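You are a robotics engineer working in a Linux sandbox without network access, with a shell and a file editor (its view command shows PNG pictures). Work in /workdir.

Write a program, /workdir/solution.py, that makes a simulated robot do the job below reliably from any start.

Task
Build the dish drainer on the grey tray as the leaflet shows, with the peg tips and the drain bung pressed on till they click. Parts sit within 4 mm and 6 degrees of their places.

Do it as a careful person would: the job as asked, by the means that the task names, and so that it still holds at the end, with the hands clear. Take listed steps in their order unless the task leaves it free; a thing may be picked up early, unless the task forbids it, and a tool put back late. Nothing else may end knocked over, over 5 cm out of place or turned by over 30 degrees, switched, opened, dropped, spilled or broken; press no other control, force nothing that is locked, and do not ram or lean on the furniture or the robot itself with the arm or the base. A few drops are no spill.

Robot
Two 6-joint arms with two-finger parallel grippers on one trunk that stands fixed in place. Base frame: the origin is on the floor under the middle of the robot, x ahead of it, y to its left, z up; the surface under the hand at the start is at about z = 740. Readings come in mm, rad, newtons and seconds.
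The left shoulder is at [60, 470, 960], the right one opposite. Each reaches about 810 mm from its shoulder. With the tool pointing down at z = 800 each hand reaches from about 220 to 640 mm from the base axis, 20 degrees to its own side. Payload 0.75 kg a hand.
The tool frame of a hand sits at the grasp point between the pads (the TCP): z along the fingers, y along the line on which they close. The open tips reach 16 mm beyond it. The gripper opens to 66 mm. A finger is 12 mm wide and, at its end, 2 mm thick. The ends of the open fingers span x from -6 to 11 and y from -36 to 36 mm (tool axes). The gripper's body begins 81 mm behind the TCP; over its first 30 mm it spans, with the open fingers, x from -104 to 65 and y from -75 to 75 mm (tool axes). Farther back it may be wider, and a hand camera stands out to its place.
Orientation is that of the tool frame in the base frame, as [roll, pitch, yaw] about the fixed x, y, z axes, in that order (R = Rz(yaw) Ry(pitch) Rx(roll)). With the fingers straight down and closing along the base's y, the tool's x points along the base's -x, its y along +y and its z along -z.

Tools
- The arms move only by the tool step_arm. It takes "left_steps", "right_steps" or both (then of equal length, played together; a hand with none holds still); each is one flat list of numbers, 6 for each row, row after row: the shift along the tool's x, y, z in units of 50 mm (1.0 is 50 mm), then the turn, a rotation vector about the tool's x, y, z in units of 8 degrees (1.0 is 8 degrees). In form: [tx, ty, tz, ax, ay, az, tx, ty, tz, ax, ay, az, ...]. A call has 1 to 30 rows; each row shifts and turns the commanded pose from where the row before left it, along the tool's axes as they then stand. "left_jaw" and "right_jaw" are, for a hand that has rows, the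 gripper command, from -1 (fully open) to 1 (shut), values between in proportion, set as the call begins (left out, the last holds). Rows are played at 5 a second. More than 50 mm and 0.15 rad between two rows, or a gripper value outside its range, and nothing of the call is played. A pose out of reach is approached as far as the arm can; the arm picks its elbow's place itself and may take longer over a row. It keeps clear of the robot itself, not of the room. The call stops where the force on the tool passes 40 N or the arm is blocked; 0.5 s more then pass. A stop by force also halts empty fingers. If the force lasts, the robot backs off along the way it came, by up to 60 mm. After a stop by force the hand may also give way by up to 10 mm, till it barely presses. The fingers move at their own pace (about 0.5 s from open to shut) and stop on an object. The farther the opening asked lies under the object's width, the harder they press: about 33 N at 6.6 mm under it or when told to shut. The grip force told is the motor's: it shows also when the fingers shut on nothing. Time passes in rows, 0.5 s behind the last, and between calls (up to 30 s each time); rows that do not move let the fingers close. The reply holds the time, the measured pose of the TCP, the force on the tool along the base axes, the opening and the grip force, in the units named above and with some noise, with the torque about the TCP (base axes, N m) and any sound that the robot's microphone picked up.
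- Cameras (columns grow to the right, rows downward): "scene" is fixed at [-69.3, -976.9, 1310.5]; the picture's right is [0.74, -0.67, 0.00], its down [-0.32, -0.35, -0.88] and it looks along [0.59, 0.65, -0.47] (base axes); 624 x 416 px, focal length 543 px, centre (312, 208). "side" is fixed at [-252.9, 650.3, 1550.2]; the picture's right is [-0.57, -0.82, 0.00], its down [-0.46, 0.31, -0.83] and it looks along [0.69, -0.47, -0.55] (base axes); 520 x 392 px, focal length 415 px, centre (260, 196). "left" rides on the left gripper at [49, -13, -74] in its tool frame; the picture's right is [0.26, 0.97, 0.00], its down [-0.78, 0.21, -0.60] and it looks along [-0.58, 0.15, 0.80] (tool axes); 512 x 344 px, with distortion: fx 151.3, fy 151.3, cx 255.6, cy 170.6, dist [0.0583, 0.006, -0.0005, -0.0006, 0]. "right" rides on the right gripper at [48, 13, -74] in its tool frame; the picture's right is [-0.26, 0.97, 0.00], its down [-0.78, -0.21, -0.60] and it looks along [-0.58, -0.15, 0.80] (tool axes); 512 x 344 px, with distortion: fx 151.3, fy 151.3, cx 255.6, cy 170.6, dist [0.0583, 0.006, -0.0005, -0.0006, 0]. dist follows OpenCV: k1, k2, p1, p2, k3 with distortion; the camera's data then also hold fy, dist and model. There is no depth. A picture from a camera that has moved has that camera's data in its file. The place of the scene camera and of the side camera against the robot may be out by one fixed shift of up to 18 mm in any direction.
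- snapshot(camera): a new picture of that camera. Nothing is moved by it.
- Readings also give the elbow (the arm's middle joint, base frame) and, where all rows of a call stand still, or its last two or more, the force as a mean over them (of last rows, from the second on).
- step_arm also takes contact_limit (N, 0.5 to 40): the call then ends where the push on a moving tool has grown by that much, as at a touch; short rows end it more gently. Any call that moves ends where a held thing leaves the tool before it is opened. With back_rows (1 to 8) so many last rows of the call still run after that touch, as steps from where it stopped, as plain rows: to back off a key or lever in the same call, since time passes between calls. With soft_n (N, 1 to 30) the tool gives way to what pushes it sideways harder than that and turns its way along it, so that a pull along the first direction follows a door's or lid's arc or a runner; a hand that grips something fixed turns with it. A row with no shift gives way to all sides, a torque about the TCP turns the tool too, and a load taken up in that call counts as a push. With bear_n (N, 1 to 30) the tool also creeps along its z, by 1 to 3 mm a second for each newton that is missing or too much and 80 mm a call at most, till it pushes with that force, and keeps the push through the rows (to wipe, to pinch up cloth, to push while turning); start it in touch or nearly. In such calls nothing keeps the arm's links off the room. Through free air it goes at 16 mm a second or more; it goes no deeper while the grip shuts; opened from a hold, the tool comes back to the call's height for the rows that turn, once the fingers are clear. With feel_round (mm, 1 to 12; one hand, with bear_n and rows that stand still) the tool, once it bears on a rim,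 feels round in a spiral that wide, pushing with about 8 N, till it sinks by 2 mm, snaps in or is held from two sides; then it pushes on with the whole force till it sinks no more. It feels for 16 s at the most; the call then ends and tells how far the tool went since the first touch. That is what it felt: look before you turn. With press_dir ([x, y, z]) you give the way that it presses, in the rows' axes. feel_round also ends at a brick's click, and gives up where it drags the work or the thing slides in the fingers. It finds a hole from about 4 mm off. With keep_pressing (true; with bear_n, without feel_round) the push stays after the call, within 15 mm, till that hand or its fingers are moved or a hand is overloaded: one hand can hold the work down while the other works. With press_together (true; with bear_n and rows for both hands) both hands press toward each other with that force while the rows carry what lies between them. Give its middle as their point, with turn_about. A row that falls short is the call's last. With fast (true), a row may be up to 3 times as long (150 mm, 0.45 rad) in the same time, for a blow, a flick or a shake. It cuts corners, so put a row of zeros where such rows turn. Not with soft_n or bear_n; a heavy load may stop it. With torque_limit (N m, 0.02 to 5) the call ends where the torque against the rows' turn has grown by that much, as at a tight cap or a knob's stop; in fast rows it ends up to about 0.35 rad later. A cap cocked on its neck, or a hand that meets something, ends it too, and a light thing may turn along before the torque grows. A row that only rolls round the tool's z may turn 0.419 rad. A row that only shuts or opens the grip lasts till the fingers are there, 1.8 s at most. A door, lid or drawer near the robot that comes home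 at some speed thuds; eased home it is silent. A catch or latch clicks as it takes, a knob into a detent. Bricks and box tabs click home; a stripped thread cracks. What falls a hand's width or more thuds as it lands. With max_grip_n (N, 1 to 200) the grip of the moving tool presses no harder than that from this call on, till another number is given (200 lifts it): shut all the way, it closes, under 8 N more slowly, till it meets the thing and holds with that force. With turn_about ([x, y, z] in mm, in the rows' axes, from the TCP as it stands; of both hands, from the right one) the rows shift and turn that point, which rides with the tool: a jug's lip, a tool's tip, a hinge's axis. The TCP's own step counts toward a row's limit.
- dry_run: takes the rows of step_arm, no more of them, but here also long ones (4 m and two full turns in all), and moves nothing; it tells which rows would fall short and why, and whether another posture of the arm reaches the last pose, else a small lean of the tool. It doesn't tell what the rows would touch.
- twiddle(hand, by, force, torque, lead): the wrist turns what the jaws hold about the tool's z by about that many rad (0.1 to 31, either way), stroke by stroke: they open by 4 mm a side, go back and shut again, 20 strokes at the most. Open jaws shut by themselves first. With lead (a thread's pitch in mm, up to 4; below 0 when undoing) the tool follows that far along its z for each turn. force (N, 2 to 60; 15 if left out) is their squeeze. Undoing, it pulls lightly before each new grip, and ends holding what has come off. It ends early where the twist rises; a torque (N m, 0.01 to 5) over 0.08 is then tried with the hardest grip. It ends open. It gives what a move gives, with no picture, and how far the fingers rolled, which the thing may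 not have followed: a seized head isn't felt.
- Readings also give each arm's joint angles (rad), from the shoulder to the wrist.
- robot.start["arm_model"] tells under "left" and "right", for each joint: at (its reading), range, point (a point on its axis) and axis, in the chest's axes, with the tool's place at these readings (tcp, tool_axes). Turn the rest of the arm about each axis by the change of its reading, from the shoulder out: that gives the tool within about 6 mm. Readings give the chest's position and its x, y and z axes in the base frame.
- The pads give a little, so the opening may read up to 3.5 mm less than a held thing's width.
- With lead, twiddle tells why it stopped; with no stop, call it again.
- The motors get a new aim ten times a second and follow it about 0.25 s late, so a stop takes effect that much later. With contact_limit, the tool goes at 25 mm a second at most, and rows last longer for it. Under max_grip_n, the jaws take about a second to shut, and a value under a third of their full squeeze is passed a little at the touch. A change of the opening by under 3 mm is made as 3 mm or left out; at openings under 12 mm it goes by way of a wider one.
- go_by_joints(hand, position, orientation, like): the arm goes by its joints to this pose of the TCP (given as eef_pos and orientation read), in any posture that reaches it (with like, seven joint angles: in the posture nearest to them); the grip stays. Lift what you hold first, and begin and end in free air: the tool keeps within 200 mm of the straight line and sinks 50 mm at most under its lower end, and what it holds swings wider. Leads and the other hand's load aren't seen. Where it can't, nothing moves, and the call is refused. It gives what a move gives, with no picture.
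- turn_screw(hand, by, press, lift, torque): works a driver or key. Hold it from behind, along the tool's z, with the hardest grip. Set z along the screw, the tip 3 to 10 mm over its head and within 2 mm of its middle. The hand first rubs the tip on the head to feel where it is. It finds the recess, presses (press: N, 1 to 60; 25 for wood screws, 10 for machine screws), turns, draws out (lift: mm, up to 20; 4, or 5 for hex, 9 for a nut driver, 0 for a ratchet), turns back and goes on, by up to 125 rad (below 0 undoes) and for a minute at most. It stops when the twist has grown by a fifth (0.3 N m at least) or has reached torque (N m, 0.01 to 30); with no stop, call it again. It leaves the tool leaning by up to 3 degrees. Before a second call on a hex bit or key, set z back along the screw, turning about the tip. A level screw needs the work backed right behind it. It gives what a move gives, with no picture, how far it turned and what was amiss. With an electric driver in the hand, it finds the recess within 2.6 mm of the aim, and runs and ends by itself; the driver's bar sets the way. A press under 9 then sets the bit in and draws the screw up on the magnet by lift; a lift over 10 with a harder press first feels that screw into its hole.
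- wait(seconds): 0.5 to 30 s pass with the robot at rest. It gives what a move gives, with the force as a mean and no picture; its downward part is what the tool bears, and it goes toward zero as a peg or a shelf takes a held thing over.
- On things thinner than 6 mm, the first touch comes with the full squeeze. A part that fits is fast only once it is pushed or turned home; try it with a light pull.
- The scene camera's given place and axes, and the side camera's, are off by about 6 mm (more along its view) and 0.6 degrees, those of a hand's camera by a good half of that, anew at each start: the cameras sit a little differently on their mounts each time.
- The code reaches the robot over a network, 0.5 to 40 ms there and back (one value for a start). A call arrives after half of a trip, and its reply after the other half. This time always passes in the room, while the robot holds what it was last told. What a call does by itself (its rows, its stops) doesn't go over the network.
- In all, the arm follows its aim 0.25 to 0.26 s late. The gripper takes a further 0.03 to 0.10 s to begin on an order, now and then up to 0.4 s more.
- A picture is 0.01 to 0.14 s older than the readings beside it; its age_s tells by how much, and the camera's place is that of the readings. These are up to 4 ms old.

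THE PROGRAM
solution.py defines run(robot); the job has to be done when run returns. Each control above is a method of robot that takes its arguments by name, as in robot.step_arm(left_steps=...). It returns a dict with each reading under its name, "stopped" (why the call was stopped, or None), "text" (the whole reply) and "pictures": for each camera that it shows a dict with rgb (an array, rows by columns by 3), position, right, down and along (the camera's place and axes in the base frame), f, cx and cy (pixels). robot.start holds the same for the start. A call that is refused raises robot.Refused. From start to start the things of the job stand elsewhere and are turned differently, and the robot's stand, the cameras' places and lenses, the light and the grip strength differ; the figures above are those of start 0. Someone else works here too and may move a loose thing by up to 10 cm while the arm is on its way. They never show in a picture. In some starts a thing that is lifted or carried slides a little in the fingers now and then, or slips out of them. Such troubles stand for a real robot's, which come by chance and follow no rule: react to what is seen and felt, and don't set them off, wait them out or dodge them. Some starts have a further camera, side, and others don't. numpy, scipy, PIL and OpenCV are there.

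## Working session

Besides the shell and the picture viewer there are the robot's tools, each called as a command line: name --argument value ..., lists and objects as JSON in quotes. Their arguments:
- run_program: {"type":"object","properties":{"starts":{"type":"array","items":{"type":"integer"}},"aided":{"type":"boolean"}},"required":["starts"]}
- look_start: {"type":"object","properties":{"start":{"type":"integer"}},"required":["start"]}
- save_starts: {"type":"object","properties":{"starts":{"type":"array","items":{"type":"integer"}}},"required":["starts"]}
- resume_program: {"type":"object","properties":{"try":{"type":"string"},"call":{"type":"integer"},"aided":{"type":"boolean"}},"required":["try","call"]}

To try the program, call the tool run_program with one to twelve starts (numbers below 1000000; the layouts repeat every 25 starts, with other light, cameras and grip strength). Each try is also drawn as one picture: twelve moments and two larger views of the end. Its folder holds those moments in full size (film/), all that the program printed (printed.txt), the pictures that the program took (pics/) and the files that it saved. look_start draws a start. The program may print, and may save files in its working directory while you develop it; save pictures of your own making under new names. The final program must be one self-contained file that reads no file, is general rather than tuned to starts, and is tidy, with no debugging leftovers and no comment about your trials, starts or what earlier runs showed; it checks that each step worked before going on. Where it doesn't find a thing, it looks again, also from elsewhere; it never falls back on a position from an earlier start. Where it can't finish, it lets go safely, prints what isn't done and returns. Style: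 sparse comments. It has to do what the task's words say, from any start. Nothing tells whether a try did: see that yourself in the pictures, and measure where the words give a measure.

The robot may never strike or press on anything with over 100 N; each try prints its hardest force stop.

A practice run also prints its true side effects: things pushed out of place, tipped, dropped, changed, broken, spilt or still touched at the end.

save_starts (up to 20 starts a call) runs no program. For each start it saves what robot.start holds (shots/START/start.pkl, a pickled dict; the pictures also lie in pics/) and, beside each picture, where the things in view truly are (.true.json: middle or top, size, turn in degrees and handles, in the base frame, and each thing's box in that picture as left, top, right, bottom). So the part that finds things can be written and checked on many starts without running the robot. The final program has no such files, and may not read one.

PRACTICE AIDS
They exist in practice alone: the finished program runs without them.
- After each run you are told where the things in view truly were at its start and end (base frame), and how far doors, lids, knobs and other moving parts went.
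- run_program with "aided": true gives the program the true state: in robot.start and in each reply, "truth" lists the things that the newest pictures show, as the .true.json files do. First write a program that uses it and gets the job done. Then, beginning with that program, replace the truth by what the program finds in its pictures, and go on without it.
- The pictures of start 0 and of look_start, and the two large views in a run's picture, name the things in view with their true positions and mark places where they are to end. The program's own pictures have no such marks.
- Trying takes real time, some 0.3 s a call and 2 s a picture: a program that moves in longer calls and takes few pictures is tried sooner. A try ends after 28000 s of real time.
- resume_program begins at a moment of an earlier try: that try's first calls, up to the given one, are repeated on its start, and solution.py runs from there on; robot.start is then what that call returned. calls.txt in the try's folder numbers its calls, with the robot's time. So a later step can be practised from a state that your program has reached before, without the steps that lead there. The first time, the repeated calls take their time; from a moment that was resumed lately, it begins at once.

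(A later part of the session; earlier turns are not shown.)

```bash
cd /workdir && cat dev/src/a_math.py dev/src/b_shapes.py
```

```text
"""Builds the dish drainer: rails, hoops, pegs, tips, bung, cup and strainer, in the leaflet's order.

The hand cameras are matched against models of the parts. One filter keeps the poses of all things
and the errors of both arms, so every grasp and fit is aimed by what the last picture showed.
Lengths are in mm and angles in rad.
"""
import copy
import itertools
from types import SimpleNamespace

import cv2
import numpy as np
from scipy.spatial import ConvexHull
from scipy.spatial.transform import Rotation

EX, EY, EZ = np.eye(3)
DEG = np.pi / 180
TABLE_Z, MAT_Z = 740.0, 750.0
inv, norm = np.linalg.inv, np.linalg.norm


def unit(v):
    return v / np.maximum(norm(v, axis=-1, keepdims=True), 1e-9)


def dot(a, b):
    return np.einsum('...i,...i->...', a, b)


def pose(p=(0, 0, 0), turn=(0, 0, 0)):
    """Poses from positions and rotation vectors, single or stacked."""
    p, turn = np.broadcast_arrays(np.asarray(p, float), np.asarray(turn, float))
    T = np.zeros(p.shape[:-1] + (4, 4))
    T[..., :3, :3] = cv2.Rodrigues(turn.copy())[0] if p.ndim == 1 else Rotation.from_rotvec(turn.copy()).as_matrix()
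    T[..., :3, 3] = p
    T[..., 3, 3] = 1
    return T


def from_axes(p, *axes):
    T = pose(p)
    u, _, v = np.linalg.svd(np.column_stack(axes))
    T[:3, :3] = u @ v
    return T


def spin(turn, about=(0, 0, 0)):
    return pose(about, turn) @ pose(-np.asarray(about, float))


def rotvec(T):
    return Rotation.from_matrix(T[..., :3, :3]).as_rotvec()


def carry(T, points):
    return points @ np.swapaxes(T[..., :3, :3], -1, -2) + (T[..., None, :3, 3] if T.ndim > 2 else T[:3, 3])


def offset(a, b):
    """The shift and the turn that lead from pose a to pose b."""
    return b[:3, 3] - a[:3, 3], rotvec(b @ inv(a))


def blend(a, b, share):
    shift, turn = offset(a, b)
    return pose(shift * share) @ spin(turn * share, a[:3, 3]) @ a


def screw(axes, through):
    """Twists (velocity at the origin, then spin) of unit turns about the axes, as columns."""
    return np.vstack([np.cross(through, axes).T, axes.T])
FULL = 2 * np.pi
ANY, BRIGHT, DARK, WARM, COOL, GREEN, RED = range(7)
TINTS = np.array([[0, 0, 0], [1, 1, 1], [-1, -1, -1], [3, 1, -4], [-1, -2, 3], [-3, 3, 0], [3, -3, 0]], np.float32) / 3


class Shape:
    """The edges of a thing that show in a picture, and the solids that hide what lies behind it.

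    A mark is a point on an edge: place, direction, the two faces' normals, radius (on a rod's outline),
    length, and how the inside differs in colour across a crease and across the outline.
    """

    def __init__(self, tint):
        self.tint, self.marks, self.rods = tint, np.zeros((0, 16)), np.zeros((0, 7))
        self.hulls, self.corners, self.probes = [], [], np.zeros((0, 4))

    @property
    def middle(self):
        return (self.probes[:, :3].min(0) + self.probes[:, :3].max(0)) / 2

    def probe(self, a, b, radius, spacing):
        """Balls along a line, by which the thing's distance from others is taken."""
        points = np.linspace(a, b, int(norm(b - a) / spacing) + 2)
        self.probes = np.unique(np.vstack([self.probes, np.c_[points, np.full(len(points), radius)].round(2)]), axis=0)

    def mark(self, points, along, face, other, radius, length, crease, outline):
        columns = [np.broadcast_to(v, points.shape) for v in (points, along, face, other)]
        rest = np.tile([radius, length, crease, self.tint if outline is None else outline], (len(points), 1))
        self.marks = np.vstack([self.marks, np.hstack(columns + [rest])])

    def line(self, a, b, face, other, count, crease=ANY, outline=None):
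        a, b = np.array(a, float), np.array(b, float)
        along = unit(np.cross(face, other))
        share = (np.arange(count)[:, None] + 0.5) / count
        self.mark(a + (b - a) * share, along, face, other, 0, norm(b - a) / count, crease, outline)

    def ring(self, centre, radius, count, up=1, wall=1, crease=BRIGHT, outline=None, arc=(0, 2 * np.pi)):
        """A round edge of a face that looks up or down; its wall looks outward (1) or inward (-1)."""
        angle = arc[0] + (np.arange(count) + 0.5) / count * (arc[1] - arc[0])
        out = np.c_[np.cos(angle), np.sin(angle), np.zeros(count)]
        other = out if wall > 0 else EZ * up
        self.mark(centre + radius * out, np.cross(EZ * up, out * wall), EZ * up, other, 0,
                  radius * (arc[1] - arc[0]) / count, crease, outline)

    def rod(self, a, b, radius, count, outline=None):
        a, b = np.array(a, float), np.array(b, float)
        self.rods = np.vstack([self.rods, np.r_[a, b, radius]])
        if radius < 6.5 and norm(b - a) > 8:
            self.probe(a + unit(b - a) * radius, b - unit(b - a) * radius, radius, 5)
        else:
            for angle in np.linspace(0, FULL, int(radius / 2) + 5, endpoint=False):
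                out = radius * np.array([np.cos(angle), np.sin(angle), 0])
                self.probe(a + out, b + out, 0, 20)
        for side in (1, -1) if count else ():
            points = a + (b - a) * (np.arange(count)[:, None] + 0.5) / count
            self.mark(points, side * unit(b - a), 0, 0, radius, norm(b - a) / count, ANY, outline)

    def hull(self, corners, spacing=20):
        corners = np.array(corners, float)
        planes = np.unique(ConvexHull(corners).equations.round(4), axis=0)
        self.corners.append(corners)
        self.hulls.append(planes)
        touching = np.abs(corners @ planes[:, :3].T + planes[:, 3]) < 0.05
        for i, j in itertools.combinations(range(len(corners)), 2):
            if (touching[i] & touching[j]).sum() > 1:
                self.probe(corners[i], corners[j], 0, spacing)

    def box(self, low, high, counts):
        self.hull(list(itertools.product(*zip(low, high))))
        for (i, j, k), si, sj in itertools.product(((2, 1, 0), (2, 0, 1), (0, 1, 2)), (0, 1), (0, 1)):
            a = np.array(low, float)
            a[i], a[j] = (low, high)[si][i], (low, high)[sj][j]
            b = a.copy()
            b[k] = high[k]
            self.line(a, b, np.eye(3)[i] * (2 * si - 1), np.eye(3)[j] * (2 * sj - 1), counts[k],
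                      BRIGHT if i == 2 and si else ANY)

    def rounded(self, low, high, radius, z, counts, **style):
        (x0, y0), (x1, y1) = np.add(low, radius), np.subtract(high, radius)
        corners = np.array([(x1, y1, z), (x0, y1, z), (x0, y0, z), (x1, y0, z)], float)
        for i, out in enumerate((EY, -EX, -EY, EX)):
            self.ring(corners[i], radius, 4, arc=(i * np.pi / 2, (i + 1) * np.pi / 2), **style)
            self.line(corners[i] + out * radius, corners[(i + 1) % 4] + out * radius, EZ, out, counts[i % 2], **style)


class D:
    floor, rim_z, rim_x, rim_y, rim_r = 4, 15, 160, 110, 17.4
    pin_r, pin_top, pin_z, pin_h = 4.2, 3, 17, 22
    hx, hy0, hy1, hp, py, pp = -36, -76, 20, 104, 80, 118
    ring_x, ring_y, ring_r, ring_ri, ring_z = 118, -58, 32.2, 28.7, 18
    boss_x, boss_y, boss_r, boss_ri, boss_z = 122, 28, 8, 4, 13.3
    pinhole, hole, peghole = 4.63, 3.2, 6.2
    ho_x0, ho_x1, ho_y, ho_z = -147.4, 64.8, 104, 22
    mat_x0, mat_x1, mat_y0, mat_y1 = -250.3, 77.5, -749, 129.5
    hoop_w, hoop_z, hoop_c, hoop_r = 48, 88, 23.3, 3
    peg_r, peg_top = 6, 5.2
    tip_r, tip_z, tip_r2 = 9.8, 12, 8.3
    cup_ri, str_t, str_r, knob_r, knob_z, knob_z2 = 25, 3.8, 4, 8.1, 78.7, 87.3
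    bung_r, bung_z, bung_r2, bung_h = 12, 14, 6.5, 24
    fax, faz, fbx, fbz, ffx, ffy, fox, foy, fay = 4.7, 16.4, -4.7, 14.7, -29.4, 7.6, 16.8, 24.3, 2.3


def tray_shape():
    s = Shape(COOL)
    s.rounded((-D.rim_x, -D.rim_y), (D.rim_x, D.rim_y), D.rim_r, D.rim_z, (50, 34), crease=BRIGHT)
    s.hull(list(itertools.product((-156, 156), (-106, 106), (0, D.floor))))
    pins = [(D.hx + g * D.hp, y) for g in (-1, 1) for y in (D.hy0, D.hy1)] + [(g * D.pp, D.py) for g in (-1, 1)]
    for x, y in pins:
        s.rod((x, y, D.floor), (x, y, D.pin_z), D.pin_r, 5, ANY)
        s.ring((x, y, D.pin_h), D.pin_top, 10, outline=BRIGHT)
    s.ring((D.ring_x, D.ring_y, D.ring_z), D.ring_r, 60, outline=BRIGHT)
    s.ring((D.ring_x, D.ring_y, D.ring_z), D.ring_ri, 56, wall=-1)
    s.ring((D.boss_x, D.boss_y, D.boss_z), D.boss_r, 20, outline=BRIGHT)
    s.ring((D.boss_x, D.boss_y, D.boss_z), D.boss_ri, 12, wall=-1)
    return s


def rail_shape(length, width, height, holes):
    s = Shape(WARM)
    s.box((-length / 2, -width / 2, 0), (length / 2, width / 2, height), (50, 5, 4))
    for x, radius in holes:
        s.ring((x, 0, height), radius, 14, wall=-1)
    return s


def bench_shape():
    """The green mat with the packing block on it, from the middle of the hoops."""
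    s = Shape(WARM)
    s.box((D.ho_x0, -D.ho_y, 0), (D.ho_x1, D.ho_y, D.ho_z), (40, 40, 4))
    s.rounded((D.mat_x0, D.mat_y0), (D.mat_x1, D.mat_y1), 15, 0, (55, 145), crease=BRIGHT, outline=GREEN)
    return s


def hoop_shape():
    s = Shape(ANY)
    bend = [(D.hoop_w - D.hoop_c * (1 - np.cos(a)), D.hoop_z - D.hoop_c * (1 - np.sin(a))) for a in np.linspace(0, np.pi / 2, 5)]
    half = [(D.hoop_w, 0)] + bend
    path = half + [(-x, z) for x, z in half[::-1]]
    for (x0, z0), (x1, z1) in zip(path, path[1:]):
        s.rod((x0, 0, z0), (x1, 0, z1), D.hoop_r, 20 if np.hypot(x1 - x0, z1 - z0) > 20 else 3)
    for x in (-D.hoop_w, D.hoop_w):
        s.ring((x, 0, 0), D.hoop_r, 8, up=-1, crease=ANY)
    return s


def stack_shape(tint, *steps):
    """A round thing from its steps: bottom, top and radius."""
    s = Shape(tint)
    for z0, z1, radius in steps:
        count = int(radius * 1.2) + 10
        s.rod((0, 0, z0), (0, 0, z1), radius, int((z1 - z0) / 3))
        s.ring((0, 0, z0), radius, count, up=-1, crease=ANY)
        s.ring((0, 0, z1), radius, count)
    return s


def finger_shape(side):
    """From the pad's plane; it looks toward -y if side is 1."""
    s, flip = Shape(DARK), np.array([1, side, 1])
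    tip, heel, back, knee = np.array([(D.fax, 0, D.faz), (D.fbx, 0, D.fbz), (D.ffx, D.ffy, -60), (D.fox, D.foy, -38)]) * flip
    thick = EY * side * D.fay
    s.hull([tip, heel, back, knee, tip + thick, heel + thick, flip * (18.7, 5.7, -40), flip * (-20, 25, -60)])
    s.hull([flip * (x, y, z) for x, z in ((18.7, -39), (25, -44), (27.5, -51), (25, -58), (19.5, -61), (-19, -60)) for y in (6, 24)])
    s.hull([flip * c for c in itertools.product((-20, 19.5), (7, 25), (-81, -60))])
    for a, b, out, count in ((tip + thick, blend_points(tip + thick, knee, 0.55), EY * side + EX, 16), (tip, heel, EZ, 4),
                             (heel, blend_points(heel, back, 0.85), -EX - EY * side, 20)):
        eye = np.array([48, -side * 20, -74]) - a
        along = unit(b - a) * np.sign(np.cross(b - a, eye) @ out)
        s.mark(a + (b - a) * (np.arange(count)[:, None] + 0.5) / count, along, unit(eye), unit(eye), 0, norm(b - a) / count, DARK, DARK)
    return s


def blend_points(a, b, share):
    return a + (b - a) * share


def make_shapes():
    cup = stack_shape(COOL, (0, 72, 28))
    cup.ring((0, 0, 72), D.cup_ri, 40, wall=-1)
    return {
        'bench': bench_shape(), 'tray': tray_shape(), 'hoop': hoop_shape(), 'cup': cup,
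        'hoop rail': rail_shape(230, 22, 22, [(x, D.hole) for x in range(-85, 86, 34)] + [(x, D.pinhole) for x in (-D.hp, D.hp)]),
        'peg rail': rail_shape(260, 26, 24, [(x, D.peghole) for x in (-85, 0, 85)] + [(x, D.pinhole) for x in (-D.pp, D.pp)]),
        'peg': stack_shape(ANY, (0, 117.3, D.peg_r)),
        'tip': stack_shape(RED, (0, D.tip_z, D.tip_r), (D.tip_z, 18, D.tip_r2)),
        'bung': stack_shape(DARK, (0, D.bung_z, D.bung_r), (D.bung_z, D.bung_h, D.bung_r2)),
        'strainer': stack_shape(ANY, (0, D.str_t, 24), (D.str_t, D.knob_z, D.str_r), (D.knob_z, D.knob_z2, D.knob_r)),
        'finger+': finger_shape(1), 'finger-': finger_shape(-1)}


SHAPES = make_shapes()
```

```bash
cd /workdir && cat dev/src/c_vision.py
```

```text
def outline(marks, eye):
    """Where the marks lie as seen from the eye, their outward directions, their tints and if they face it."""
    points, along, radius = marks[:, :3], marks[:, 3:6], marks[:, 12]
    sight = eye[..., None, :] - points
    first, second = (dot(unit(sight), marks[:, k:k + 3]) > 0.04 for k in (6, 9))
    across = sight - along * dot(sight, along)[..., None]
    lean = np.minimum(radius / np.maximum(norm(across, axis=-1), 1e-6), 1)[..., None]
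    points = points + radius[:, None] * (unit(across) * lean + np.cross(along, unit(across)) * np.sqrt(1 - lean ** 2))
    along = np.where((first | (radius > 0))[..., None], along, -along)
    tint = np.where(first & second, marks[:, 14], marks[:, 15]).astype(int)
    return points, along, tint, first | second | ((radius > 0) & (lean[..., 0] < 0.85))


def hidden(eye, points, things):
    """Which points have a solid between them and the eye."""
    far = norm(points - eye, axis=1)
    rays = (points - eye) / far[:, None]
    result = np.zeros(len(points), bool)
    rods = [np.zeros((0, 8))]
    if not len(points):
        return result
    for thing in things:
        T, grow = thing.T, thing.margin
        for planes in thing.shape.hulls:
            normals = planes[:, :3] @ T[:3, :3].T
            height = normals @ (eye - T[:3, 3]) + planes[:, 3] - grow
            rate = rays @ normals.T + 1e-9
            enter = np.where(rate < 0, -height / rate, 0).max(1)
            result |= (enter < np.where(rate > 0, -height / rate, 1e9).min(1)) & (enter < far - 0.5)
        own = thing.shape.rods
        rods.append(np.c_[carry(T, own[:, :3]), carry(T, own[:, 3:6]), own[:, 6] + grow, np.full(len(own), grow)])
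    rods = np.vstack(rods)
    length, axis = norm(rods[:, 3:6] - rods[:, :3], axis=1), unit(rods[:, 3:6] - rods[:, :3])
    height = dot(eye - rods[:, :3], axis)
    aside = eye - rods[:, :3] - axis * height[:, None]
    rate, b = rays @ axis.T + 1e-9, rays @ aside.T
    a = 1 - rate * rate + 1e-9
    root = b * b - a * (dot(aside, aside) - rods[:, 6] ** 2)
    i, j = np.nonzero(root > 0)
    a, b, root = a[i, j], b[i, j], np.sqrt(root[i, j])
    ends = np.array([-rods[j, 7] - height[j], length[j] + rods[j, 7] - height[j]]) / rate[i, j]
    enter, leave = np.maximum((-b - root) / a, ends.min(0)), np.minimum((root - b) / a, ends.max(0))
    result[i[(enter < leave) & (leave > 0) & (enter < far[i] - 0.5)]] = True
    return result


def edge_strength(change, tint):
    """From 0 to 1: how much a relative change of colour, going outward, is like the expected edge."""
    grey = change.mean(-1)
    size = np.sqrt(grey ** 2 + 2 * ((change - grey[..., None]) ** 2).sum(-1))
    agrees = np.clip(0.5 - dot(change, TINTS[tint]) / (0.25 * size + 0.004), 0.1, 1)
    return size ** 2 / (size ** 2 + 0.035 ** 2) * np.where(tint == ANY, 0.8, agrees)


class View:
    """One picture; its camera is a frame of the map."""

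    def __init__(self, picture, camera):
        self.camera, self.rgb = camera, picture['rgb']
        self.focal = np.array([picture['f'], picture.get('fy', picture['f'])])
        self.centre = np.array([picture['cx'], picture['cy']])
        self.lens = np.array(picture.get('dist', np.zeros(5)), float)
        self.image = cv2.GaussianBlur(self.rgb.astype(np.float32), (0, 0), 0.55)
        self.size = np.array(self.rgb.shape[1::-1])
        self.slopes, self.blockers = {}, None

    def frozen(self, fingers):
        """The same picture, with the camera and the fingers fixed where they are now."""
        result = copy.copy(self)
        result.camera = SimpleNamespace(T=self.camera.T, twists=lambda: 0)
        result.blockers = [SimpleNamespace(T=f.T, shape=f.shape, margin=f.margin) for f in fingers]
        result.clear = np.zeros(self.rgb.shape[:2], np.uint8)
        result.clear[3:-3, 3:-3] = 1
        for finger in fingers:
            for corners in finger.shape.corners:
                points = carry(inv(self.camera.T) @ finger.T, (corners[:, None] + corners).reshape(-1, 3) / 2)
                outline_pixels = cv2.convexHull(self.project(points[points[:, 2] > 5]).clip(-999, 999).astype(np.int32))
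                cv2.fillConvexPoly(result.clear, outline_pixels, 0)
        result.clear = cv2.erode(result.clear, np.ones((7, 7), np.uint8))
        return result

    def project(self, points):
        """Pixels of points given in the camera's frame."""
        depth = np.maximum(points[..., 2], 1e-3)
        x, y = np.clip(points[..., 0] / depth, -4, 4), np.clip(points[..., 1] / depth, -4, 4)
        r = x * x + y * y
        k1, k2, p1, p2, _ = self.lens
        gain = 1 + r * (k1 + r * k2) + 2 * p1 * y + 2 * p2 * x
        return np.stack([x * gain + p2 * r, y * gain + p1 * r], -1) * self.focal + self.centre

    def rays(self, pixels):
        matrix = np.array([[self.focal[0], 0, self.centre[0]], [0, self.focal[1], self.centre[1]], [0, 0, 1]])
        flat = cv2.undistortPoints(np.asarray(pixels, float).reshape(-1, 1, 2), matrix, self.lens)[:, 0]
        return np.c_[flat, np.ones(len(flat))] @ self.camera.T[:3, :3].T

    def trace(self, marks, relative):
        """Marks of a thing at poses relative to the camera: points, pixels, outward normals, weights and tints."""
        eye = -dot(np.swapaxes(relative[..., :3, :3], -1, -2), relative[..., None, :3, 3])
        points, along, tint, facing = outline(marks, eye)
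        seen = carry(relative, points)
        pixels = self.project(seen)
        step = (self.project(carry(relative, points + along * 0.1)) - pixels) * 10
        inside = (pixels > 2).all(-1) & (pixels < self.size - 3).all(-1) & (seen[..., 2] > 8)
        weight = np.minimum(norm(step, axis=-1) * marks[:, 13] / 3, 1) * (facing & inside)
        return seen, pixels, unit(step)[..., ::-1] * [-1, 1], weight, tint

    def nearest_edges(self, pixels, normals, tint, spread):
        """For each mark: how far outward the likeliest edge lies, and its strength."""
        reach = np.ceil(2.5 * spread.max()) + 1
        steps = np.arange(-reach, reach + 0.1, 0.5)
        grid = pixels[:, None] + normals[:, None] * steps[:, None]
        sideways = (normals[:, ::-1] * [-0.9, 0.9])[:, None]
        profile = sum(cv2.remap(self.image, (grid + k * sideways).astype(np.float32), None, cv2.INTER_CUBIC,
                                borderMode=cv2.BORDER_REPLICATE) for k in (-1, 0, 1)) / 3
        change, steps = profile[:, 2:] - profile[:, :-2], steps[1:-1]
        size = norm(change, axis=-1)
        worth = edge_strength(change / (profile[:, 1:-1] + 40), tint[:, None])
        worth[:, 1:-1] *= (size[:, 1:-1] >= size[:, :-2]) & (size[:, 1:-1] > size[:, 2:])
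        best = np.argmax((worth * np.exp(-0.5 * (steps / spread[:, None]) ** 2))[:, 1:-1], axis=1) + 1
        rows = np.arange(len(best))
        a, b, c = (size[rows, best + k] for k in (-1, 0, 1))
        return steps[best] + 0.25 * np.clip((a - c) / np.minimum(a - 2 * b + c, -1e-6), -1, 1), worth[rows, best]

    def response(self, pixels, normals, tint, blur):
        """Edge strength right at the pixels, in the picture blurred so far."""
        if blur not in self.slopes:
            soft = cv2.GaussianBlur(np.log(self.image + 40), (0, 0), blur)
            self.slopes[blur] = [cv2.Sobel(soft, cv2.CV_32F, i, 1 - i, ksize=1) * (0.2 + 0.25 * blur) for i in (1, 0)]
        gx, gy = (cv2.remap(g, pixels.astype(np.float32), None, cv2.INTER_LINEAR) for g in self.slopes[blur])
        nx, ny = normals[..., :1].astype(np.float32), normals[..., 1:].astype(np.float32)
        across, along = gx * nx + gy * ny, gx * ny - gy * nx
        straight = dot(across, across) / (dot(across, across) + 4 * dot(along, along) + 1e-9)
        return edge_strength(across, tint) * straight


class Frame:
    """A pose in a parent frame, with six error states in the map: shifts and turns about a pivot."""
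    shape, margin = None, -0.3

    def __init__(self, chart, parent, local, sigma):
        self.chart, self.states = chart, chart.allot(6)
        self.attach(parent, local, sigma)

    def attach(self, parent, local, sigma, pivot=None):
        self.parent, self.local = parent, local
        self.pivot = np.zeros(3) if pivot is None else carry(inv(local), np.asarray(pivot, float))
        self.chart.reset(self.states, sigma)

    @property
    def T(self):
        return self.local if self.parent is None else self.parent.T @ self.local

    def twists(self):
        """The frame's twist in the world for each state of the map."""
        if self.parent is None:
            result, axes = np.zeros((6, len(self.chart.cov))), np.eye(3)
        else:
            result, axes = self.parent.twists(), self.parent.T[:3, :3].T
        result[:3, self.states[:3]] = axes.T
        result[:, self.states[3:]] = screw(axes, carry(self.T, self.pivot))
        return result

    def correct(self, change):
        self.local = pose(change[:3]) @ spin(change[3:], carry(self.local, self.pivot)) @ self.local

    def loosen(self, sigma):
        self.chart.cov[self.states, self.states] += np.square(sigma)


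class Thing(Frame):
    def __init__(self, chart, kind, parent, local, sigma):
        super().__init__(chart, parent, local, sigma)
        self.kind, self.shape = kind, SHAPES[kind]
        self.match = self.shown = 0
        chart.things.append(self)


class Chart:
    """The map: frames, their joint covariance, and how a picture corrects them."""

    def __init__(self):
        self.cov, self.owners, self.things = np.zeros((0, 0)), [], []
        self.random = np.random.default_rng(0)

    def allot(self, count):
        first = len(self.cov)
        self.cov = np.pad(self.cov, (0, count))
        return np.arange(first, first + count)

    def reset(self, states, sigma):
        self.cov[states, :] = self.cov[:, states] = 0
        self.cov[states, states] = np.square(sigma)

    def shift(self, change):
        for owner in self.owners + self.things:
            owner.correct(change[owner.states])

    def save(self):
        return self.cov.copy(), [(owner, dict(vars(owner))) for owner in self.owners + self.things]

    def restore(self, saved):
        self.cov = saved[0].copy()
        for owner, values in saved[1]:
            vars(owner).update(values)

    def register(self, view, things, good=0.6, least=0.45, tries=3):
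        """Fits things whose common place in the picture is unsure; keeps the best of some tries, if any will do."""
        before = best = self.save()
        for attempt in range(tries + 1):
            self.restore(before)
            self.fit(view, things, self.search(view, things, 700 * attempt) if attempt else None, (4, 3, 2, 1.5, 1.2, 1, 1))
            if mean_match(things) > least:
                best, least = self.save(), mean_match(things)
            if least > good:
                break
        self.restore(best)
        return best is not before

    def relative_twists(self, view, thing):
        """How the thing moves in the camera's frame with each state."""
        back = inv(view.camera.T)
        adjoint = np.kron(np.eye(2), back[:3, :3])
        adjoint[:3, 3:] = np.cross(back[:3, 3], back[:3, :3].T).T
        return adjoint @ (thing.twists() - view.camera.twists())

    def visible(self, view, things):
        """For each thing, the marks that should show."""
        camera = view.camera.T
        traces = [view.trace(t.shape.marks, inv(camera) @ t.T) for t in things]
        points = np.vstack([tr[0][tr[3] > 0] for tr in traces])
        owner = np.concatenate([np.full((tr[3] > 0).sum(), t.margin > 0) for t, tr in zip(things, traces)])
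        covered = np.zeros(len(points), bool)
        solid = [t for t in self.things if t.margin < 0]
        covered[~owner] = hidden(camera[:3, 3], carry(camera, points[~owner]), solid + view.blockers if view.blockers else self.things)
        covered[owner] = hidden(camera[:3, 3], carry(camera, points[owner]), solid)
        result, first = {}, 0
        for thing, tr in zip(things, traces):
            marks = thing.shape.marks[tr[3] > 0]
            result[thing], first = marks[~covered[first:first + len(marks)]], first + len(marks)
        return result

    def search(self, view, things, count=1200):
        """Moves the things together to where their edges agree best, as far as their uncertainty allows."""
        camera = inv(view.camera.T)
        marks = [moved_marks(m, camera @ t.T) for t, m in self.visible(view, things).items()]
        if sum(map(len, marks)) < 12:
            return
        twists = self.relative_twists(view, things[0])
        marks = np.vstack(marks)
        seen, pixels, _, weight, _ = view.trace(marks, np.eye(4))
        if weight.sum() < 3:
            return
        pick = self.random.choice(len(marks), min(160, (weight > 0).sum()), replace=False, p=weight / weight.sum())
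        marks, middle = marks[pick], seen[pick].mean(0)
        marks[:, 13] = 100
        twists[:3] += np.cross(twists[3:].T, middle).T
        cov = twists @ self.cov @ twists.T + np.diag([1e-4] * 3 + [1e-9] * 3)
        root = np.linalg.cholesky(cov)

        def place(draws):
            moves = draws @ root.T
            return pose(moves[:, :3] + middle, moves[:, 3:]) @ pose(-middle)

        draws = self.random.normal(size=(count, 6))
        spread = np.median(norm(view.trace(marks, place(draws[:30]))[1] - pixels[pick], axis=-1))
        for blur in (5, 3.5, 2.4, 1.6, 1.1, 0.8, 0.8):
            if blur > max(0.6 * spread, 1.1):
                continue
            _, at, normals, weight, tint = view.trace(marks, place(draws))
            score = (view.response(at, normals, tint, blur) * (weight > 0)).sum(1) + 0.25 * (weight == 0).sum(1)
            best = draws[np.argsort(0.004 * dot(draws, draws) - score / len(marks))[:count // 40]]
            parents = best[self.random.integers(len(best), size=(2, count // 2))]
            draws = parents[0] + self.random.normal(size=(count // 2, 1)) * 0.25 * (parents[1] - parents[0])
            draws += self.random.normal(size=draws.shape) * self.random.uniform(0.2, 1.5, (len(draws), 1)) * min(blur / spread, 0.6)
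            draws[:len(best)] = best
        moved = self.cov @ twists.T @ np.linalg.solve(cov, root @ best[0])
        self.shift(moved)
        return moved

    def fit(self, view, things=None, moved=None, spreads=(2.5, 2, 1.5, 1.2, 1, 1), keep=True):
        """Corrects the map by the picture's edges. Each thing is told how much of it showed and matched."""
        things = self.things if things is None else things
        size = len(self.cov)
        moved = np.zeros(size) if moved is None else moved
        for turn, spread in enumerate(spreads):
            if turn in (0, len(spreads) - 2):
                for thing in things:
                    thing.match = thing.shown = 0
                shown = {t: m for t, m in self.visible(view, things).items() if len(m) > 5}
                twists = {t: self.relative_twists(view, t) for t in shown}
                if not shown:
                    return
            camera = inv(view.camera.T)
            traces = [view.trace(m, camera @ t.T) for t, m in shown.items()]
            seen, pixels, normals, weight, tint = (np.concatenate(x) for x in zip(*traces))
            gap, strength = view.nearest_edges(pixels, normals, tint, np.full(len(pixels), spread))
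            push = np.stack([dot(view.project(seen + e * 0.05) - pixels, normals) / 0.05 for e in np.eye(3)], 1)
            rows = np.hstack([push, np.cross(seen, push)])
            ends = np.cumsum([0] + [len(m) for m in shown.values()])
            change = np.zeros(size)
            for _ in range(2):
                info, pull = np.zeros((size, size)), np.zeros(size)
                for thing, a, b in zip(shown, ends, ends[1:]):
                    J, A, w = rows[a:b], twists[thing], weight[a:b]
                    miss = gap[a:b] - J @ (A @ change)
                    thing.shown = w.sum()
                    thing.match = (w * strength[a:b] * np.exp(-(miss / 0.9) ** 2)).sum() / max(w.sum(), 1e-6)
                    w = w * strength[a:b] / (1 + (miss / (0.7 * spread)) ** 2) ** 2 / 0.8 ** 2
                    own = (J.T * w) @ J
                    slack = np.hstack([np.eye(6, 3) * 0.15, screw(np.eye(3), seen[a:b].mean(0)) * 0.001])
                    damp = inv(np.eye(6) + own @ slack @ slack.T)
                    info += A.T @ (damp @ own) @ A
                    pull += A.T @ (damp @ (J.T @ (w * gap[a:b])))
                after = np.linalg.solve(np.eye(size) + self.cov @ info, self.cov)
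                change = after @ (pull + info @ moved) - moved
            self.shift(change)
            moved = moved + change
        if keep:
            self.cov = (after + after.T) / 2
        return moved


def moved_marks(marks, T):
    result = marks.copy()
    result[:, :3] = carry(T, marks[:, :3])
    result[:, 3:12] = (marks[:, 3:12].reshape(-1, 3, 3) @ T[:3, :3].T).reshape(-1, 9)
    return result


def mean_match(things):
    return sum(t.match * t.shown for t in things) / (sum(t.shown for t in things) + 3)
```

```bash
cd /workdir && cat dev/src/d_links.py dev/src/e_find.py dev/src/f_arm.py dev/src/g_solid.py dev/src/h_world.py
```

```text
JOINTS = [0, 1, 3, 4, 5, 6]


def about(axis, angle):
    """Stacked turns about the y axis (1) or the z axis (2)."""
    T = np.zeros(np.shape(angle) + (4, 4)) + np.eye(4)
    i, j = (axis + 1) % 3, (axis + 2) % 3
    T[..., i, i] = T[..., j, j] = np.cos(angle)
    T[..., j, i] = np.sin(angle)
    T[..., i, j] = -T[..., j, i]
    return T


def read_pose(reply, hand):
    return pose(reply[hand + '_eef_pos'], Rotation.from_euler('xyz', reply[hand + '_orientation']).as_rotvec())


class Links:
    """An arm's geometry. Its joints turn about z, y, y, z, y and z."""

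    def __init__(self, start, hand):
        model = start['arm_model'][hand]
        at, axes, limits, points = (np.array(model[key])[JOINTS] for key in ('at', 'axis', 'range', 'point'))
        shoulder, elbow, wrist = points[[1, 2, 4]]
        self.signs = np.sign([axes[0, 2], 1, 1, axes[3] @ (wrist - elbow), 1, axes[5] @ (model['tcp'] - wrist)])
        self.low, self.high = np.sort(limits * self.signs[:, None]).T
        self.shoulder = shoulder + np.round(start['chest position'], -1)
        self.upper = (elbow - shoulder) @ (about(2, at[0] * self.signs[0]) @ about(1, at[1]))[:3, :3] * [1, 0, 1]
        self.fore, self.palm = norm(wrist - elbow), norm(model['tcp'] - wrist)
        self.steps = pose([self.shoulder, 0 * EZ, self.upper, EZ * self.fore, 0 * EZ, 0 * EZ])

    def chain(self, q):
        """The frames of the six joints and of the tool."""
        frames = [np.eye(4)]
        for i, axis in enumerate((2, 1, 1, 2, 1, 2)):
            frames.append(frames[-1] @ self.steps[i] @ about(axis, q[..., i]))
        return np.stack(frames[1:] + [frames[-1] @ pose(EZ * self.palm)], -3)

    def tool(self, q):
        return self.chain(q)[..., 6, :, :]

    def twists(self, q):
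        frames = self.chain(q)
        return screw(frames[range(6), :3, (2, 1, 1, 2, 1, 2)], frames[:6, :3, 3])

    def jacobian(self, q):
        """Speed of the TCP and spin of the tool for each joint."""
        result = self.twists(q)
        result[:3] += np.cross(result[3:].T, self.tool(q)[:3, 3]).T
        return result

    def solve(self, T):
        """Joint angles for tool poses, with the elbow up; the elbow is straight where the arm falls short."""
        way = T[..., :3, 3] - T[..., :3, 2] * self.palm - self.shoulder
        length, kink = norm(self.upper), np.arctan2(self.upper[0], self.upper[2])
        bend = np.arccos(np.clip((dot(way, way) - length ** 2 - self.fore ** 2) / (2 * length * self.fore), -1, 1))
        waist = np.arctan2(way[..., 1], way[..., 0])
        lift = np.arctan2(norm(way[..., :2], axis=-1), way[..., 2]) - kink
        lift = lift - np.arctan2(self.fore * np.sin(bend), length + self.fore * np.cos(bend))
        R = about(1, -lift - bend - kink) @ about(2, -waist) @ T
        return np.stack([waist, lift, bend + kink, np.arctan2(R[..., 1, 2], R[..., 0, 2]),
                         np.arccos(np.clip(R[..., 2, 2], -1, 1)), np.arctan2(R[..., 2, 1], -R[..., 2, 0])], -1)

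    def refine(self, q, T):
        """Coarse joint readings, refined by the finer reading of the pose."""
        weight = np.array([10] * 3 + [1500] * 3)
        rows = np.vstack([self.jacobian(q) * weight[:, None], np.eye(6) * 400])
        return q + np.linalg.lstsq(rows, np.r_[np.r_[offset(self.tool(q), T)] * weight, np.zeros(6)], rcond=None)[0]

    def angles(self, reply, hand):
        return self.refine(np.array(reply[hand + '_joint angles'])[JOINTS] * self.signs, read_pose(reply, hand))

    def weight_torques(self, q):
        """Roughly what the links' weight does at each joint, in N m."""
        frames = self.chain(q)
        points, axes = frames[:, :3, 3], frames[range(6), :3, (2, 1, 1, 2, 1, 2)]
        middles = np.array([points[1] + points[2], points[2] + points[4], 1.2 * points[4] + 0.8 * points[6]]) / 2
        borne = (np.arange(6)[:, None] < [2, 4, 6]) * [0.8, 1.0, 1.0] * 9.81e-3
        return (borne * np.cross(middles - points[:6, None], axes[:, None])[..., 2]).sum(1)
def lying(kind, turn):
    """The pose in which a thing, turned so, touches a surface at height 0."""
    T = pose(turn=turn)
    marks = moved_marks(SHAPES[kind].marks, T)
    lowest = (marks[:, 2] - marks[:, 12] * np.sqrt(1 - np.minimum(marks[:, 5] ** 2, 1))).min()
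    middle = (marks[:, :3].min(0) + marks[:, :3].max(0)) / 2
    return pose((-middle[0], -middle[1], -lowest)) @ T


RESTS = {kind: [(lying(kind, EX * tilt * DEG), span) for tilt, span in ways] for kind, ways in {
    'tray': [(0, FULL)], 'hoop rail': [(0, np.pi), (90, FULL)], 'peg rail': [(0, np.pi), (90, FULL)],
    'hoop': [(90, FULL)], 'peg': [(90, np.pi)], 'tip': [(0, 0), (180, 0), (90, FULL)], 'bung': [(0, 0), (105, FULL)],
    'cup': [(0, 0), (90, FULL)], 'strainer': [(0, 0), (100.5, FULL)]}.items()}
RESTS['bench'] = [(pose(), 30 * DEG)]
CHROMA = (np.eye(3) - 1 / 3) * np.sqrt(2) + 1 / (3 * np.sqrt(3))


def from_above(kind, rest, count):
    """Some of the edges that a thing at rest shows from above: points, outward bearings and tints."""
    marks, eye = SHAPES[kind].marks, np.array([1.0, 2, 1e4])
    points, along, tint, facing = outline(moved_marks(marks, rest), eye)
    shown = facing & (np.abs(along[:, 2]) < 0.5) & ~hidden(eye, points, [SimpleNamespace(T=rest, shape=SHAPES[kind], margin=-0.3)])
    share = np.cumsum(shown * np.sqrt(marks[:, 13]))
    pick = np.searchsorted(share, (np.arange(count) + 0.5) / count * share[-1])
    return points[pick], np.arctan2(-along[pick, 0], along[pick, 1]), tint[pick]


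class Mosaic:
    """The edges of some frozen views, laid on level planes, in which things are sought."""

    def __init__(self, views, low, high, cell=2.5):
        self.views, self.low, self.cell, self.layers = views, np.array(low, float), cell, {}
        self.grid = np.moveaxis(np.mgrid[low[0]:high[0]:cell, low[1]:high[1]:cell], 0, -1).astype(np.float32)

    def layer(self, z):
        """At each cell: the edges' mean doubled direction, their mean change of colour, and if it was seen."""
        if z not in self.layers:
            points = np.dstack([self.grid, np.full(self.grid.shape[:2], z, np.float32)])
            total, weights = np.zeros(points.shape[:2] + (8,), np.float32), np.zeros(points.shape[:2], np.float32)
            for view in self.views:
                seen = carry(inv(view.camera.T).astype(np.float32), points)
                pixels = view.project(seen).astype(np.float32)
                weight = cv2.remap(view.clear, pixels, None, cv2.INTER_NEAREST) * (seen[..., 2] > 20)
                if not weight.any():
                    continue
                weight = weight / (dot(seen, seen) / (view.focal[0] * (view.camera.T[2, 3] - z)) + 1) ** 3
                flat = cv2.remap(np.log(view.image + 40) @ CHROMA.astype(np.float32), pixels, None, cv2.INTER_LINEAR)
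                flat = cv2.GaussianBlur(flat, (0, 0), 0.6)
                gx, gy = (cv2.Sobel(flat, cv2.CV_32F, i, 1 - i, scale=1 / 8) for i in (0, 1))
                scale = 1 / np.sqrt(dot(gx, gx) + dot(gy, gy) + 0.03 ** 2)[..., None]
                gx, gy = gx * scale, gy * scale
                total += np.dstack([dot(gx, gx) - dot(gy, gy), 2 * dot(gx, gy), gx, gy]) * weight[..., None]
                weights += weight
            self.layers[z] = total / (weights[..., None] + 1e-9), weights > 0
        return self.layers[z]

    def response(self, z, bearing, tint):
        fields, seen = self.layer(z)
        strength = np.maximum(fields[..., :2] @ np.float32([np.cos(2 * bearing), np.sin(2 * bearing)]), 0)
        colour = unit(TINTS[tint] @ CHROMA)
        agrees = 0.55 - 1.5 * fields[..., 2:] @ np.float32(np.r_[colour * np.cos(bearing), colour * np.sin(bearing)])
        return np.where(seen, strength * (0.8 if tint == ANY else np.clip(agrees, 0.1, 1)), np.float32(0.12))

    def seek(self, kind, rest, span, floor, count, allowed=None):
        """The likeliest poses of a thing that lies so on a surface at that height, with their scores."""
        points, bearings, tints = from_above(kind, rest, 120 if kind in ('tray', 'bench') else 56)
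        radius = norm(points[:, :2], axis=1).max()
        pad, (rows, columns) = int(radius / self.cell) + 2, self.grid.shape[:2]
        heights = np.round((points[:, 2] + floor) / 4) * 4
        best, best_yaw, maps = np.zeros((rows, columns), np.float32), np.zeros((rows, columns), np.float32), {}
        for yaw in np.linspace(-span / 2, span / 2, int(span * radius / self.cell / 1.3) + 1, endpoint=False):
            cells = np.round(carry(pose(turn=EZ * yaw), points)[:, :2] / self.cell).astype(int) + pad
            total = np.zeros((rows, columns), np.float32)
            for (i, j), z, sector, tint in zip(cells, heights, np.round((bearings + yaw) / FULL * 24) % 24, tints):
                if (z, sector, tint) not in maps:
                    maps[z, sector, tint] = np.pad(self.response(z, sector * FULL / 24, tint), pad, constant_values=0.12)
                total += maps[z, sector, tint][i:i + rows, j:j + columns]
            best_yaw[total > best] = yaw
            np.maximum(best, total, out=best)
        best *= (1 if allowed is None else allowed(self.grid)) / np.float32(len(points))
        found = []
        for _ in range(count):
            i, j = np.unravel_index(best.argmax(), best.shape)
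            found.append((best[i, j], pose((*self.grid[i, j], floor), EZ * best_yaw[i, j]) @ rest))
            reach = int(max(12, radius / 8) / self.cell)
            best[max(i - reach, 0):i + reach + 1, max(j - reach, 0):j + reach + 1] = 0
        return found
OFFSETS = np.array([15, 10, 10, 45, 25, 50]) * 1e-3
WANDER = 1.2e-3
SAG = np.array([0, 2.72, 1.45, 12, 10, 0]) * 1e-3
FRICTION, LOAD_FRICTION = np.array([2.7, 6.8, 8.8, 3.4, 5, 2.8]) * 1e-3, np.array([0, 1.58, 0, 0, 0, 0]) * 1e-3
OPEN = 66.0


def camera_pose(picture):
    return from_axes(picture['position'], picture['right'], picture['down'], picture['along'])


def eased(length, step):
    """Shares of a way for rows that start and end gently."""
    count = int(length / step) + 1 + (length > 0.5 * step) + (length > 2 * step)
    speed = np.minimum(np.minimum(np.arange(count), np.arange(count)[::-1]) + 1, 3)
    return np.cumsum(speed) / speed.sum()


class Arm:
    """An arm as a frame of the map, which holds what has to be added to the joint readings."""

    def __init__(self, world, hand):
        start = world.robot.start
        self.world, self.hand, self.links = world, hand, Links(start, hand)
        self.states, self.errors = world.allot(12), np.zeros(12)
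        world.reset(self.states, np.r_[OFFSETS, [WANDER] * 6])
        self.reading, self.aim, self.held = self.links.angles(start, hand), None, None
        self.mount = inv(read_pose(start, hand)) @ camera_pose(world.picture(hand))
        self.camera = Frame(world, self, self.mount, [3.5] * 3 + [0.008] * 3)
        self.fingers = [Thing(world, kind, self, pose(), [0.1, 0.2, 0.1] + [0.001] * 3) for kind in ('finger+', 'finger-')]
        self.fingers[0].margin = self.fingers[1].margin = 1.5
        self.width = 0
        world.owners += [self, self.camera]
        self.read(start)

    @property
    def bias(self):
        return self.errors[:6] + self.errors[6:]

    def correct(self, change):
        self.errors = self.errors + change
        self.q = self.reading + self.bias
        self.T = self.links.tool(self.q)
        self.joint_twists = None

    def twists(self):
        if self.joint_twists is None:
            self.joint_twists = np.tile(self.links.twists(self.q), 2)
        result = np.zeros((6, len(self.world.cov)))
        result[:, self.states] = self.joint_twists
        return result

    def turn_to(self, reading):
        """Takes new joint readings; the part of the errors that goes with the posture fades."""
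        kept, cov, states = np.exp(-norm(reading - self.reading) / 0.6), self.world.cov, self.states[6:]
        cov[states, :] *= kept
        cov[:, states] *= kept
        cov[states, states] += WANDER ** 2 * (1 - kept ** 2)
        self.reading = reading
        self.correct(np.r_[np.zeros(6), self.errors[6:] * (kept - 1)])

    def read(self, reply):
        self.turn_to(self.links.angles(reply, self.hand))
        for finger, side in zip(self.fingers, (1, -1)):
            finger.local = pose(EY * side * (reply[self.hand + '_width'] - self.width) / 2) @ finger.local
        self.width = reply[self.hand + '_width']
        self.force = np.array(reply.get(self.hand + '_mean force', reply[self.hand + '_ft_force']))

    def snapshot(self):
        picture = self.world.picture(self.hand)
        self.turn_to(self.links.refine(self.reading, camera_pose(picture) @ inv(self.mount)))
        view = View(picture, self.camera)
        view.reading = self.reading
        return view

    def aim_for(self, q, turning):
        """The joint command that brings the arm to q against its sag and its friction."""
        load = self.links.weight_torques(q)
        return q - self.bias - SAG * load + (FRICTION + LOAD_FRICTION * np.abs(load)) * np.tanh(turning / 7e-4)

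    def anchor(self):
        """Makes the commanded pose known, in free air."""
        aim = self.aim_for(self.q, np.zeros(6))
        T = self.links.tool(aim)
        angles = np.insert(aim * self.links.signs, 2, 0)
        self.world.call('go_by_joints', hand=self.hand, position=T[:3, 3].tolist(), like=angles.tolist(),
                        orientation=Rotation.from_matrix(T[:3, :3]).as_euler('xyz').tolist())
        self.aim = aim

    def play(self, aims, opening=None, **options):
        """Sends joint commands as rows; a stop ends it."""
        if opening is not None:
            options[self.hand + '_jaw'] = float(np.clip(1 - 2 * opening / OPEN, -1, 1))
        for first in range(0, len(aims), 30):
            poses = self.links.tool(np.vstack([self.aim, aims[first:first + 30]]))
            steps = inv(poses[:-1]) @ poses[1:]
            rows = np.hstack([steps[:, :3, 3] / 50, rotvec(steps) / (8 * DEG)]).round(6)
            reply = self.world.call('step_arm', **{self.hand + '_steps': rows.ravel().tolist()}, **options)
            self.aim = aims[first:first + 30][-1]
            if reply['stopped']:
                break
        return reply

    def follow(self, path, opening=None, rest=1, **options):
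        """Goes through true joint angles, one row each."""
        aims, last, turning = [], self.q, np.zeros(6)
        for q in path:
            turning = q - last if (q != last).any() else turning
            aims.append(self.aim_for(q, turning))
            last = q
        return self.play(np.array(aims + aims[-1:] * rest), opening, **options)

    def swing(self, start, end, step=34):
        """Joint angles on the straight way between two postures."""
        poses = self.links.tool(start + (end - start) * np.linspace(0, 1, 13)[:, None])
        steps = inv(poses[:-1]) @ poses[1:]
        length = 12 * max(norm(steps[:, :3, 3], axis=1).max(), 300 * norm(rotvec(steps), axis=1).max())
        return list(start + (end - start) * eased(max(length, 150 * np.abs(end - start).max()), step)[:, None])

    def line(self, start, end, step=20):
        """Joint angles on the straight way between two tool poses."""
        shift, turn = offset(start, end)
        shares = eased(max(norm(shift), 300 * norm(turn)), step)
        return list(self.links.solve(np.array([blend(start, end, share) for share in shares])))
class Solid:
    """Some placed shapes as one body, for telling how far it is from others."""

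    def __init__(self, things):
        rods, planes, probes = [np.zeros((0, 7))], [], [np.zeros((0, 4))]
        for thing in things:
            T, shape = thing.T, thing.shape
            rods.append(np.c_[carry(T, shape.rods[:, :3]), carry(T, shape.rods[:, 3:6]), shape.rods[:, 6]])
            planes += [hull @ inv(T) for hull in shape.hulls]
            probes.append(np.c_[carry(T, shape.probes[:, :3]), shape.probes[:, 3]])
        rods, self.probes = np.vstack(rods), np.vstack(probes).astype(np.float32)
        self.centres, self.radii = ((rods[:, :3] + rods[:, 3:6]) / 2).astype(np.float32), rods[:, 6].astype(np.float32)
        self.halves, self.axes = norm(rods[:, :3] - self.centres, axis=1).astype(np.float32), unit(rods[:, :3] - self.centres).astype(np.float32)
        self.planes = np.vstack(planes + [[0, 0, 0, 999]]).astype(np.float32)
        self.firsts = np.cumsum([0] + [len(hull) for hull in planes])

    def distance(self, points):
        points = points.astype(np.float32)
        result = np.maximum.reduceat(self.planes[:, :3] @ points.T + self.planes[:, 3:], self.firsts).min(0)
        if len(self.radii):
            along = points @ self.axes.T - dot(self.centres, self.axes)
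            square = dot(points, points)[:, None] - 2 * points @ self.centres.T + dot(self.centres, self.centres) - along ** 2
            result = np.minimum(result, np.maximum(np.sqrt(np.abs(square)) - self.radii, np.abs(along) - self.halves).min(1))
        return result

    def gap(self, other, T):
        """The distance to another solid that is carried by T."""
        theirs, ours = carry(T, other.probes[:, :3]), self.probes
        ours = ours[((ours[:, :3] > theirs.min(0) - 30) & (ours[:, :3] < theirs.max(0) + 30)).all(1)]
        return min((self.distance(theirs) - other.probes[:, 3]).min(),
                   (other.distance(carry(inv(T), ours[:, :3])) - ours[:, 3]).min(initial=99))
DOWN = pose(turn=EY * np.pi)
HOOP_SLOTS = [pose((0, y, 4)) for y in range(-85, 86, 34)]
PEG_SLOTS = [pose((-126, y, 4)) for y in (-65, 0, 65)]
LOOSE = {'hoop rail': 2, 'peg rail': 1, 'cup': 1, 'strainer': 1, 'bung': 1, 'tip': 3}
SEARCH_LOW, SEARCH_HIGH = np.array([-360, -860]), np.array([190, 230])


def hand_pose(place, yaw=0, lean=0, toward=0):
    """The tool pointing down, turned by yaw and then leaning its tip toward a bearing; in degrees."""
    axis = np.array([np.sin(toward * DEG), -np.cos(toward * DEG), 0])
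    return pose(place, axis * lean * DEG) @ pose(turn=EZ * yaw * DEG) @ DOWN


def middle(thing):
    return carry(thing.T, thing.shape.middle)


class World(Chart):
    """The map of the robot, the bench and the parts."""

    def __init__(self, robot):
        super().__init__()
        self.robot, self.arms, self.spare = robot, [], {}
        self.left, self.right = self.arms = [Arm(self, hand) for hand in ('left', 'right')]
        self.bench = self.tray = None

    def picture(self, camera):
        return self.robot.snapshot(camera=camera)['pictures'][camera]

    def call(self, tool, **arguments):
        reply = getattr(self.robot, tool)(**arguments)
        for arm in self.arms:
            arm.read(reply)
        return reply

    def parts(self, kind):
        return [thing for thing in self.things if thing.kind == kind]

    def on_mat(self, points):
        """How far inside the mat's edge the points lie."""
        inside = carry(inv(self.bench.T), np.concatenate([points[..., :2], 0 * points[..., :1]], -1))[..., :2]
        return np.minimum(inside - (D.mat_x0, D.mat_y0), (D.mat_x1, D.mat_y1) - inside).min(-1)

    def find_bench(self):
        picture = self.picture('scene')
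        view = View(picture, SimpleNamespace(T=camera_pose(picture))).frozen([])
        T = Mosaic([view], (100, -950), (850, 550), 5).seek('bench', *RESTS['bench'][0], MAT_Z, 1)[0][1]
        self.bench = Thing(self, 'bench', None, T, [15, 15, 1.5, 0.001, 0.001, 0.015])

    def calibrate(self, arm, views, things):
        """Learns an arm's errors from pictures it has taken, and returns those that agree with the map, frozen."""
        now, agreed = arm.reading, []
        for view in views:
            arm.turn_to(view.reading)
            if self.register(view, things):
                agreed.append(view)
        frozen = []
        for view in agreed:
            arm.turn_to(view.reading)
            self.fit(view, things, spreads=(1.5, 1, 1), keep=False)
            frozen.append(view.frozen(arm.fingers))
        arm.turn_to(now)
        return frozen

    def find_mount(self, arm, views):
        """Places the hand camera by the fingers, which stay sharp in the mean of its pictures."""
        view = copy.copy(views[0])
        view.image, view.slopes = np.mean([v.image for v in views], 0), {}
        return self.register(view, arm.fingers, good=0.8, tries=4)

    def judge(self, thing, views, T, tilted):
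        """Fits a thing near a guessed pose to the views that show most of it, and tells how well it matches."""
        sigma = [3, 3, 5, 0.2, 0.2, 0.05] if tilted else [2.5, 2.5, 0.7, 0.004, 0.004, 0.03]
        thing.attach(None, T, sigma, carry(T, from_above(thing.kind, pose(turn=rotvec(T)), 20)[0].mean(0) @ T[:3, :3]))
        shown = [view.trace(self.visible(view, [thing])[thing], inv(view.camera.T) @ T)[3].sum() for view in views]
        views = [views[i] for i in np.argsort(shown)[::-1][:4] if shown[i] > 5]
        results = []
        for view in views:
            moved = self.search(view, [thing], 300) if tilted and view is views[0] else None
            self.fit(view, [thing], moved, (3, 2, 1.5, 1))
            results.append(SimpleNamespace(match=thing.match, shown=thing.shown))
        return mean_match(results)

    def find(self, thing, mosaic):
        """Seeks a thing in all the ways it can lie, and leaves it where it matches best; returns how well."""
        self.things.remove(thing)
        others = Solid([t for t in self.things if t.margin < 0 and t is not self.bench])
        guesses = []
        for rest, span in RESTS[thing.kind]:
            for drop, side in ((0, 1), (MAT_Z - TABLE_Z, -1)):
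                found = mosaic.seek(thing.kind, rest, span, self.bench.T[2, 3] - drop, 8, lambda grid: side * self.on_mat(grid) > -15)
                found = [(score, T) for score, T in found if others.distance(carry(T, thing.shape.middle[None]))[0] > 4]
                guesses += found[:2]
        self.things.append(thing)
        guesses.sort(key=lambda guess: -guess[0])
        best = 0, self.save()
        for score, T in guesses[:4]:
            for tilted in (False, True):
                if score > 0.7 * guesses[0][0] and not (tilted and best[0] > 0.72):
                    match = self.judge(thing, mosaic.views, T, tilted) - 0.07 * tilted
                    LOG.append((thing.kind, score, T, tilted, match))
                    best = (match, self.save()) if match > best[0] else best
        self.restore(best[1])
        thing.loosen([1, 1, 0, 0, 0, 0.01])
        return best[0]


LOG = []
```

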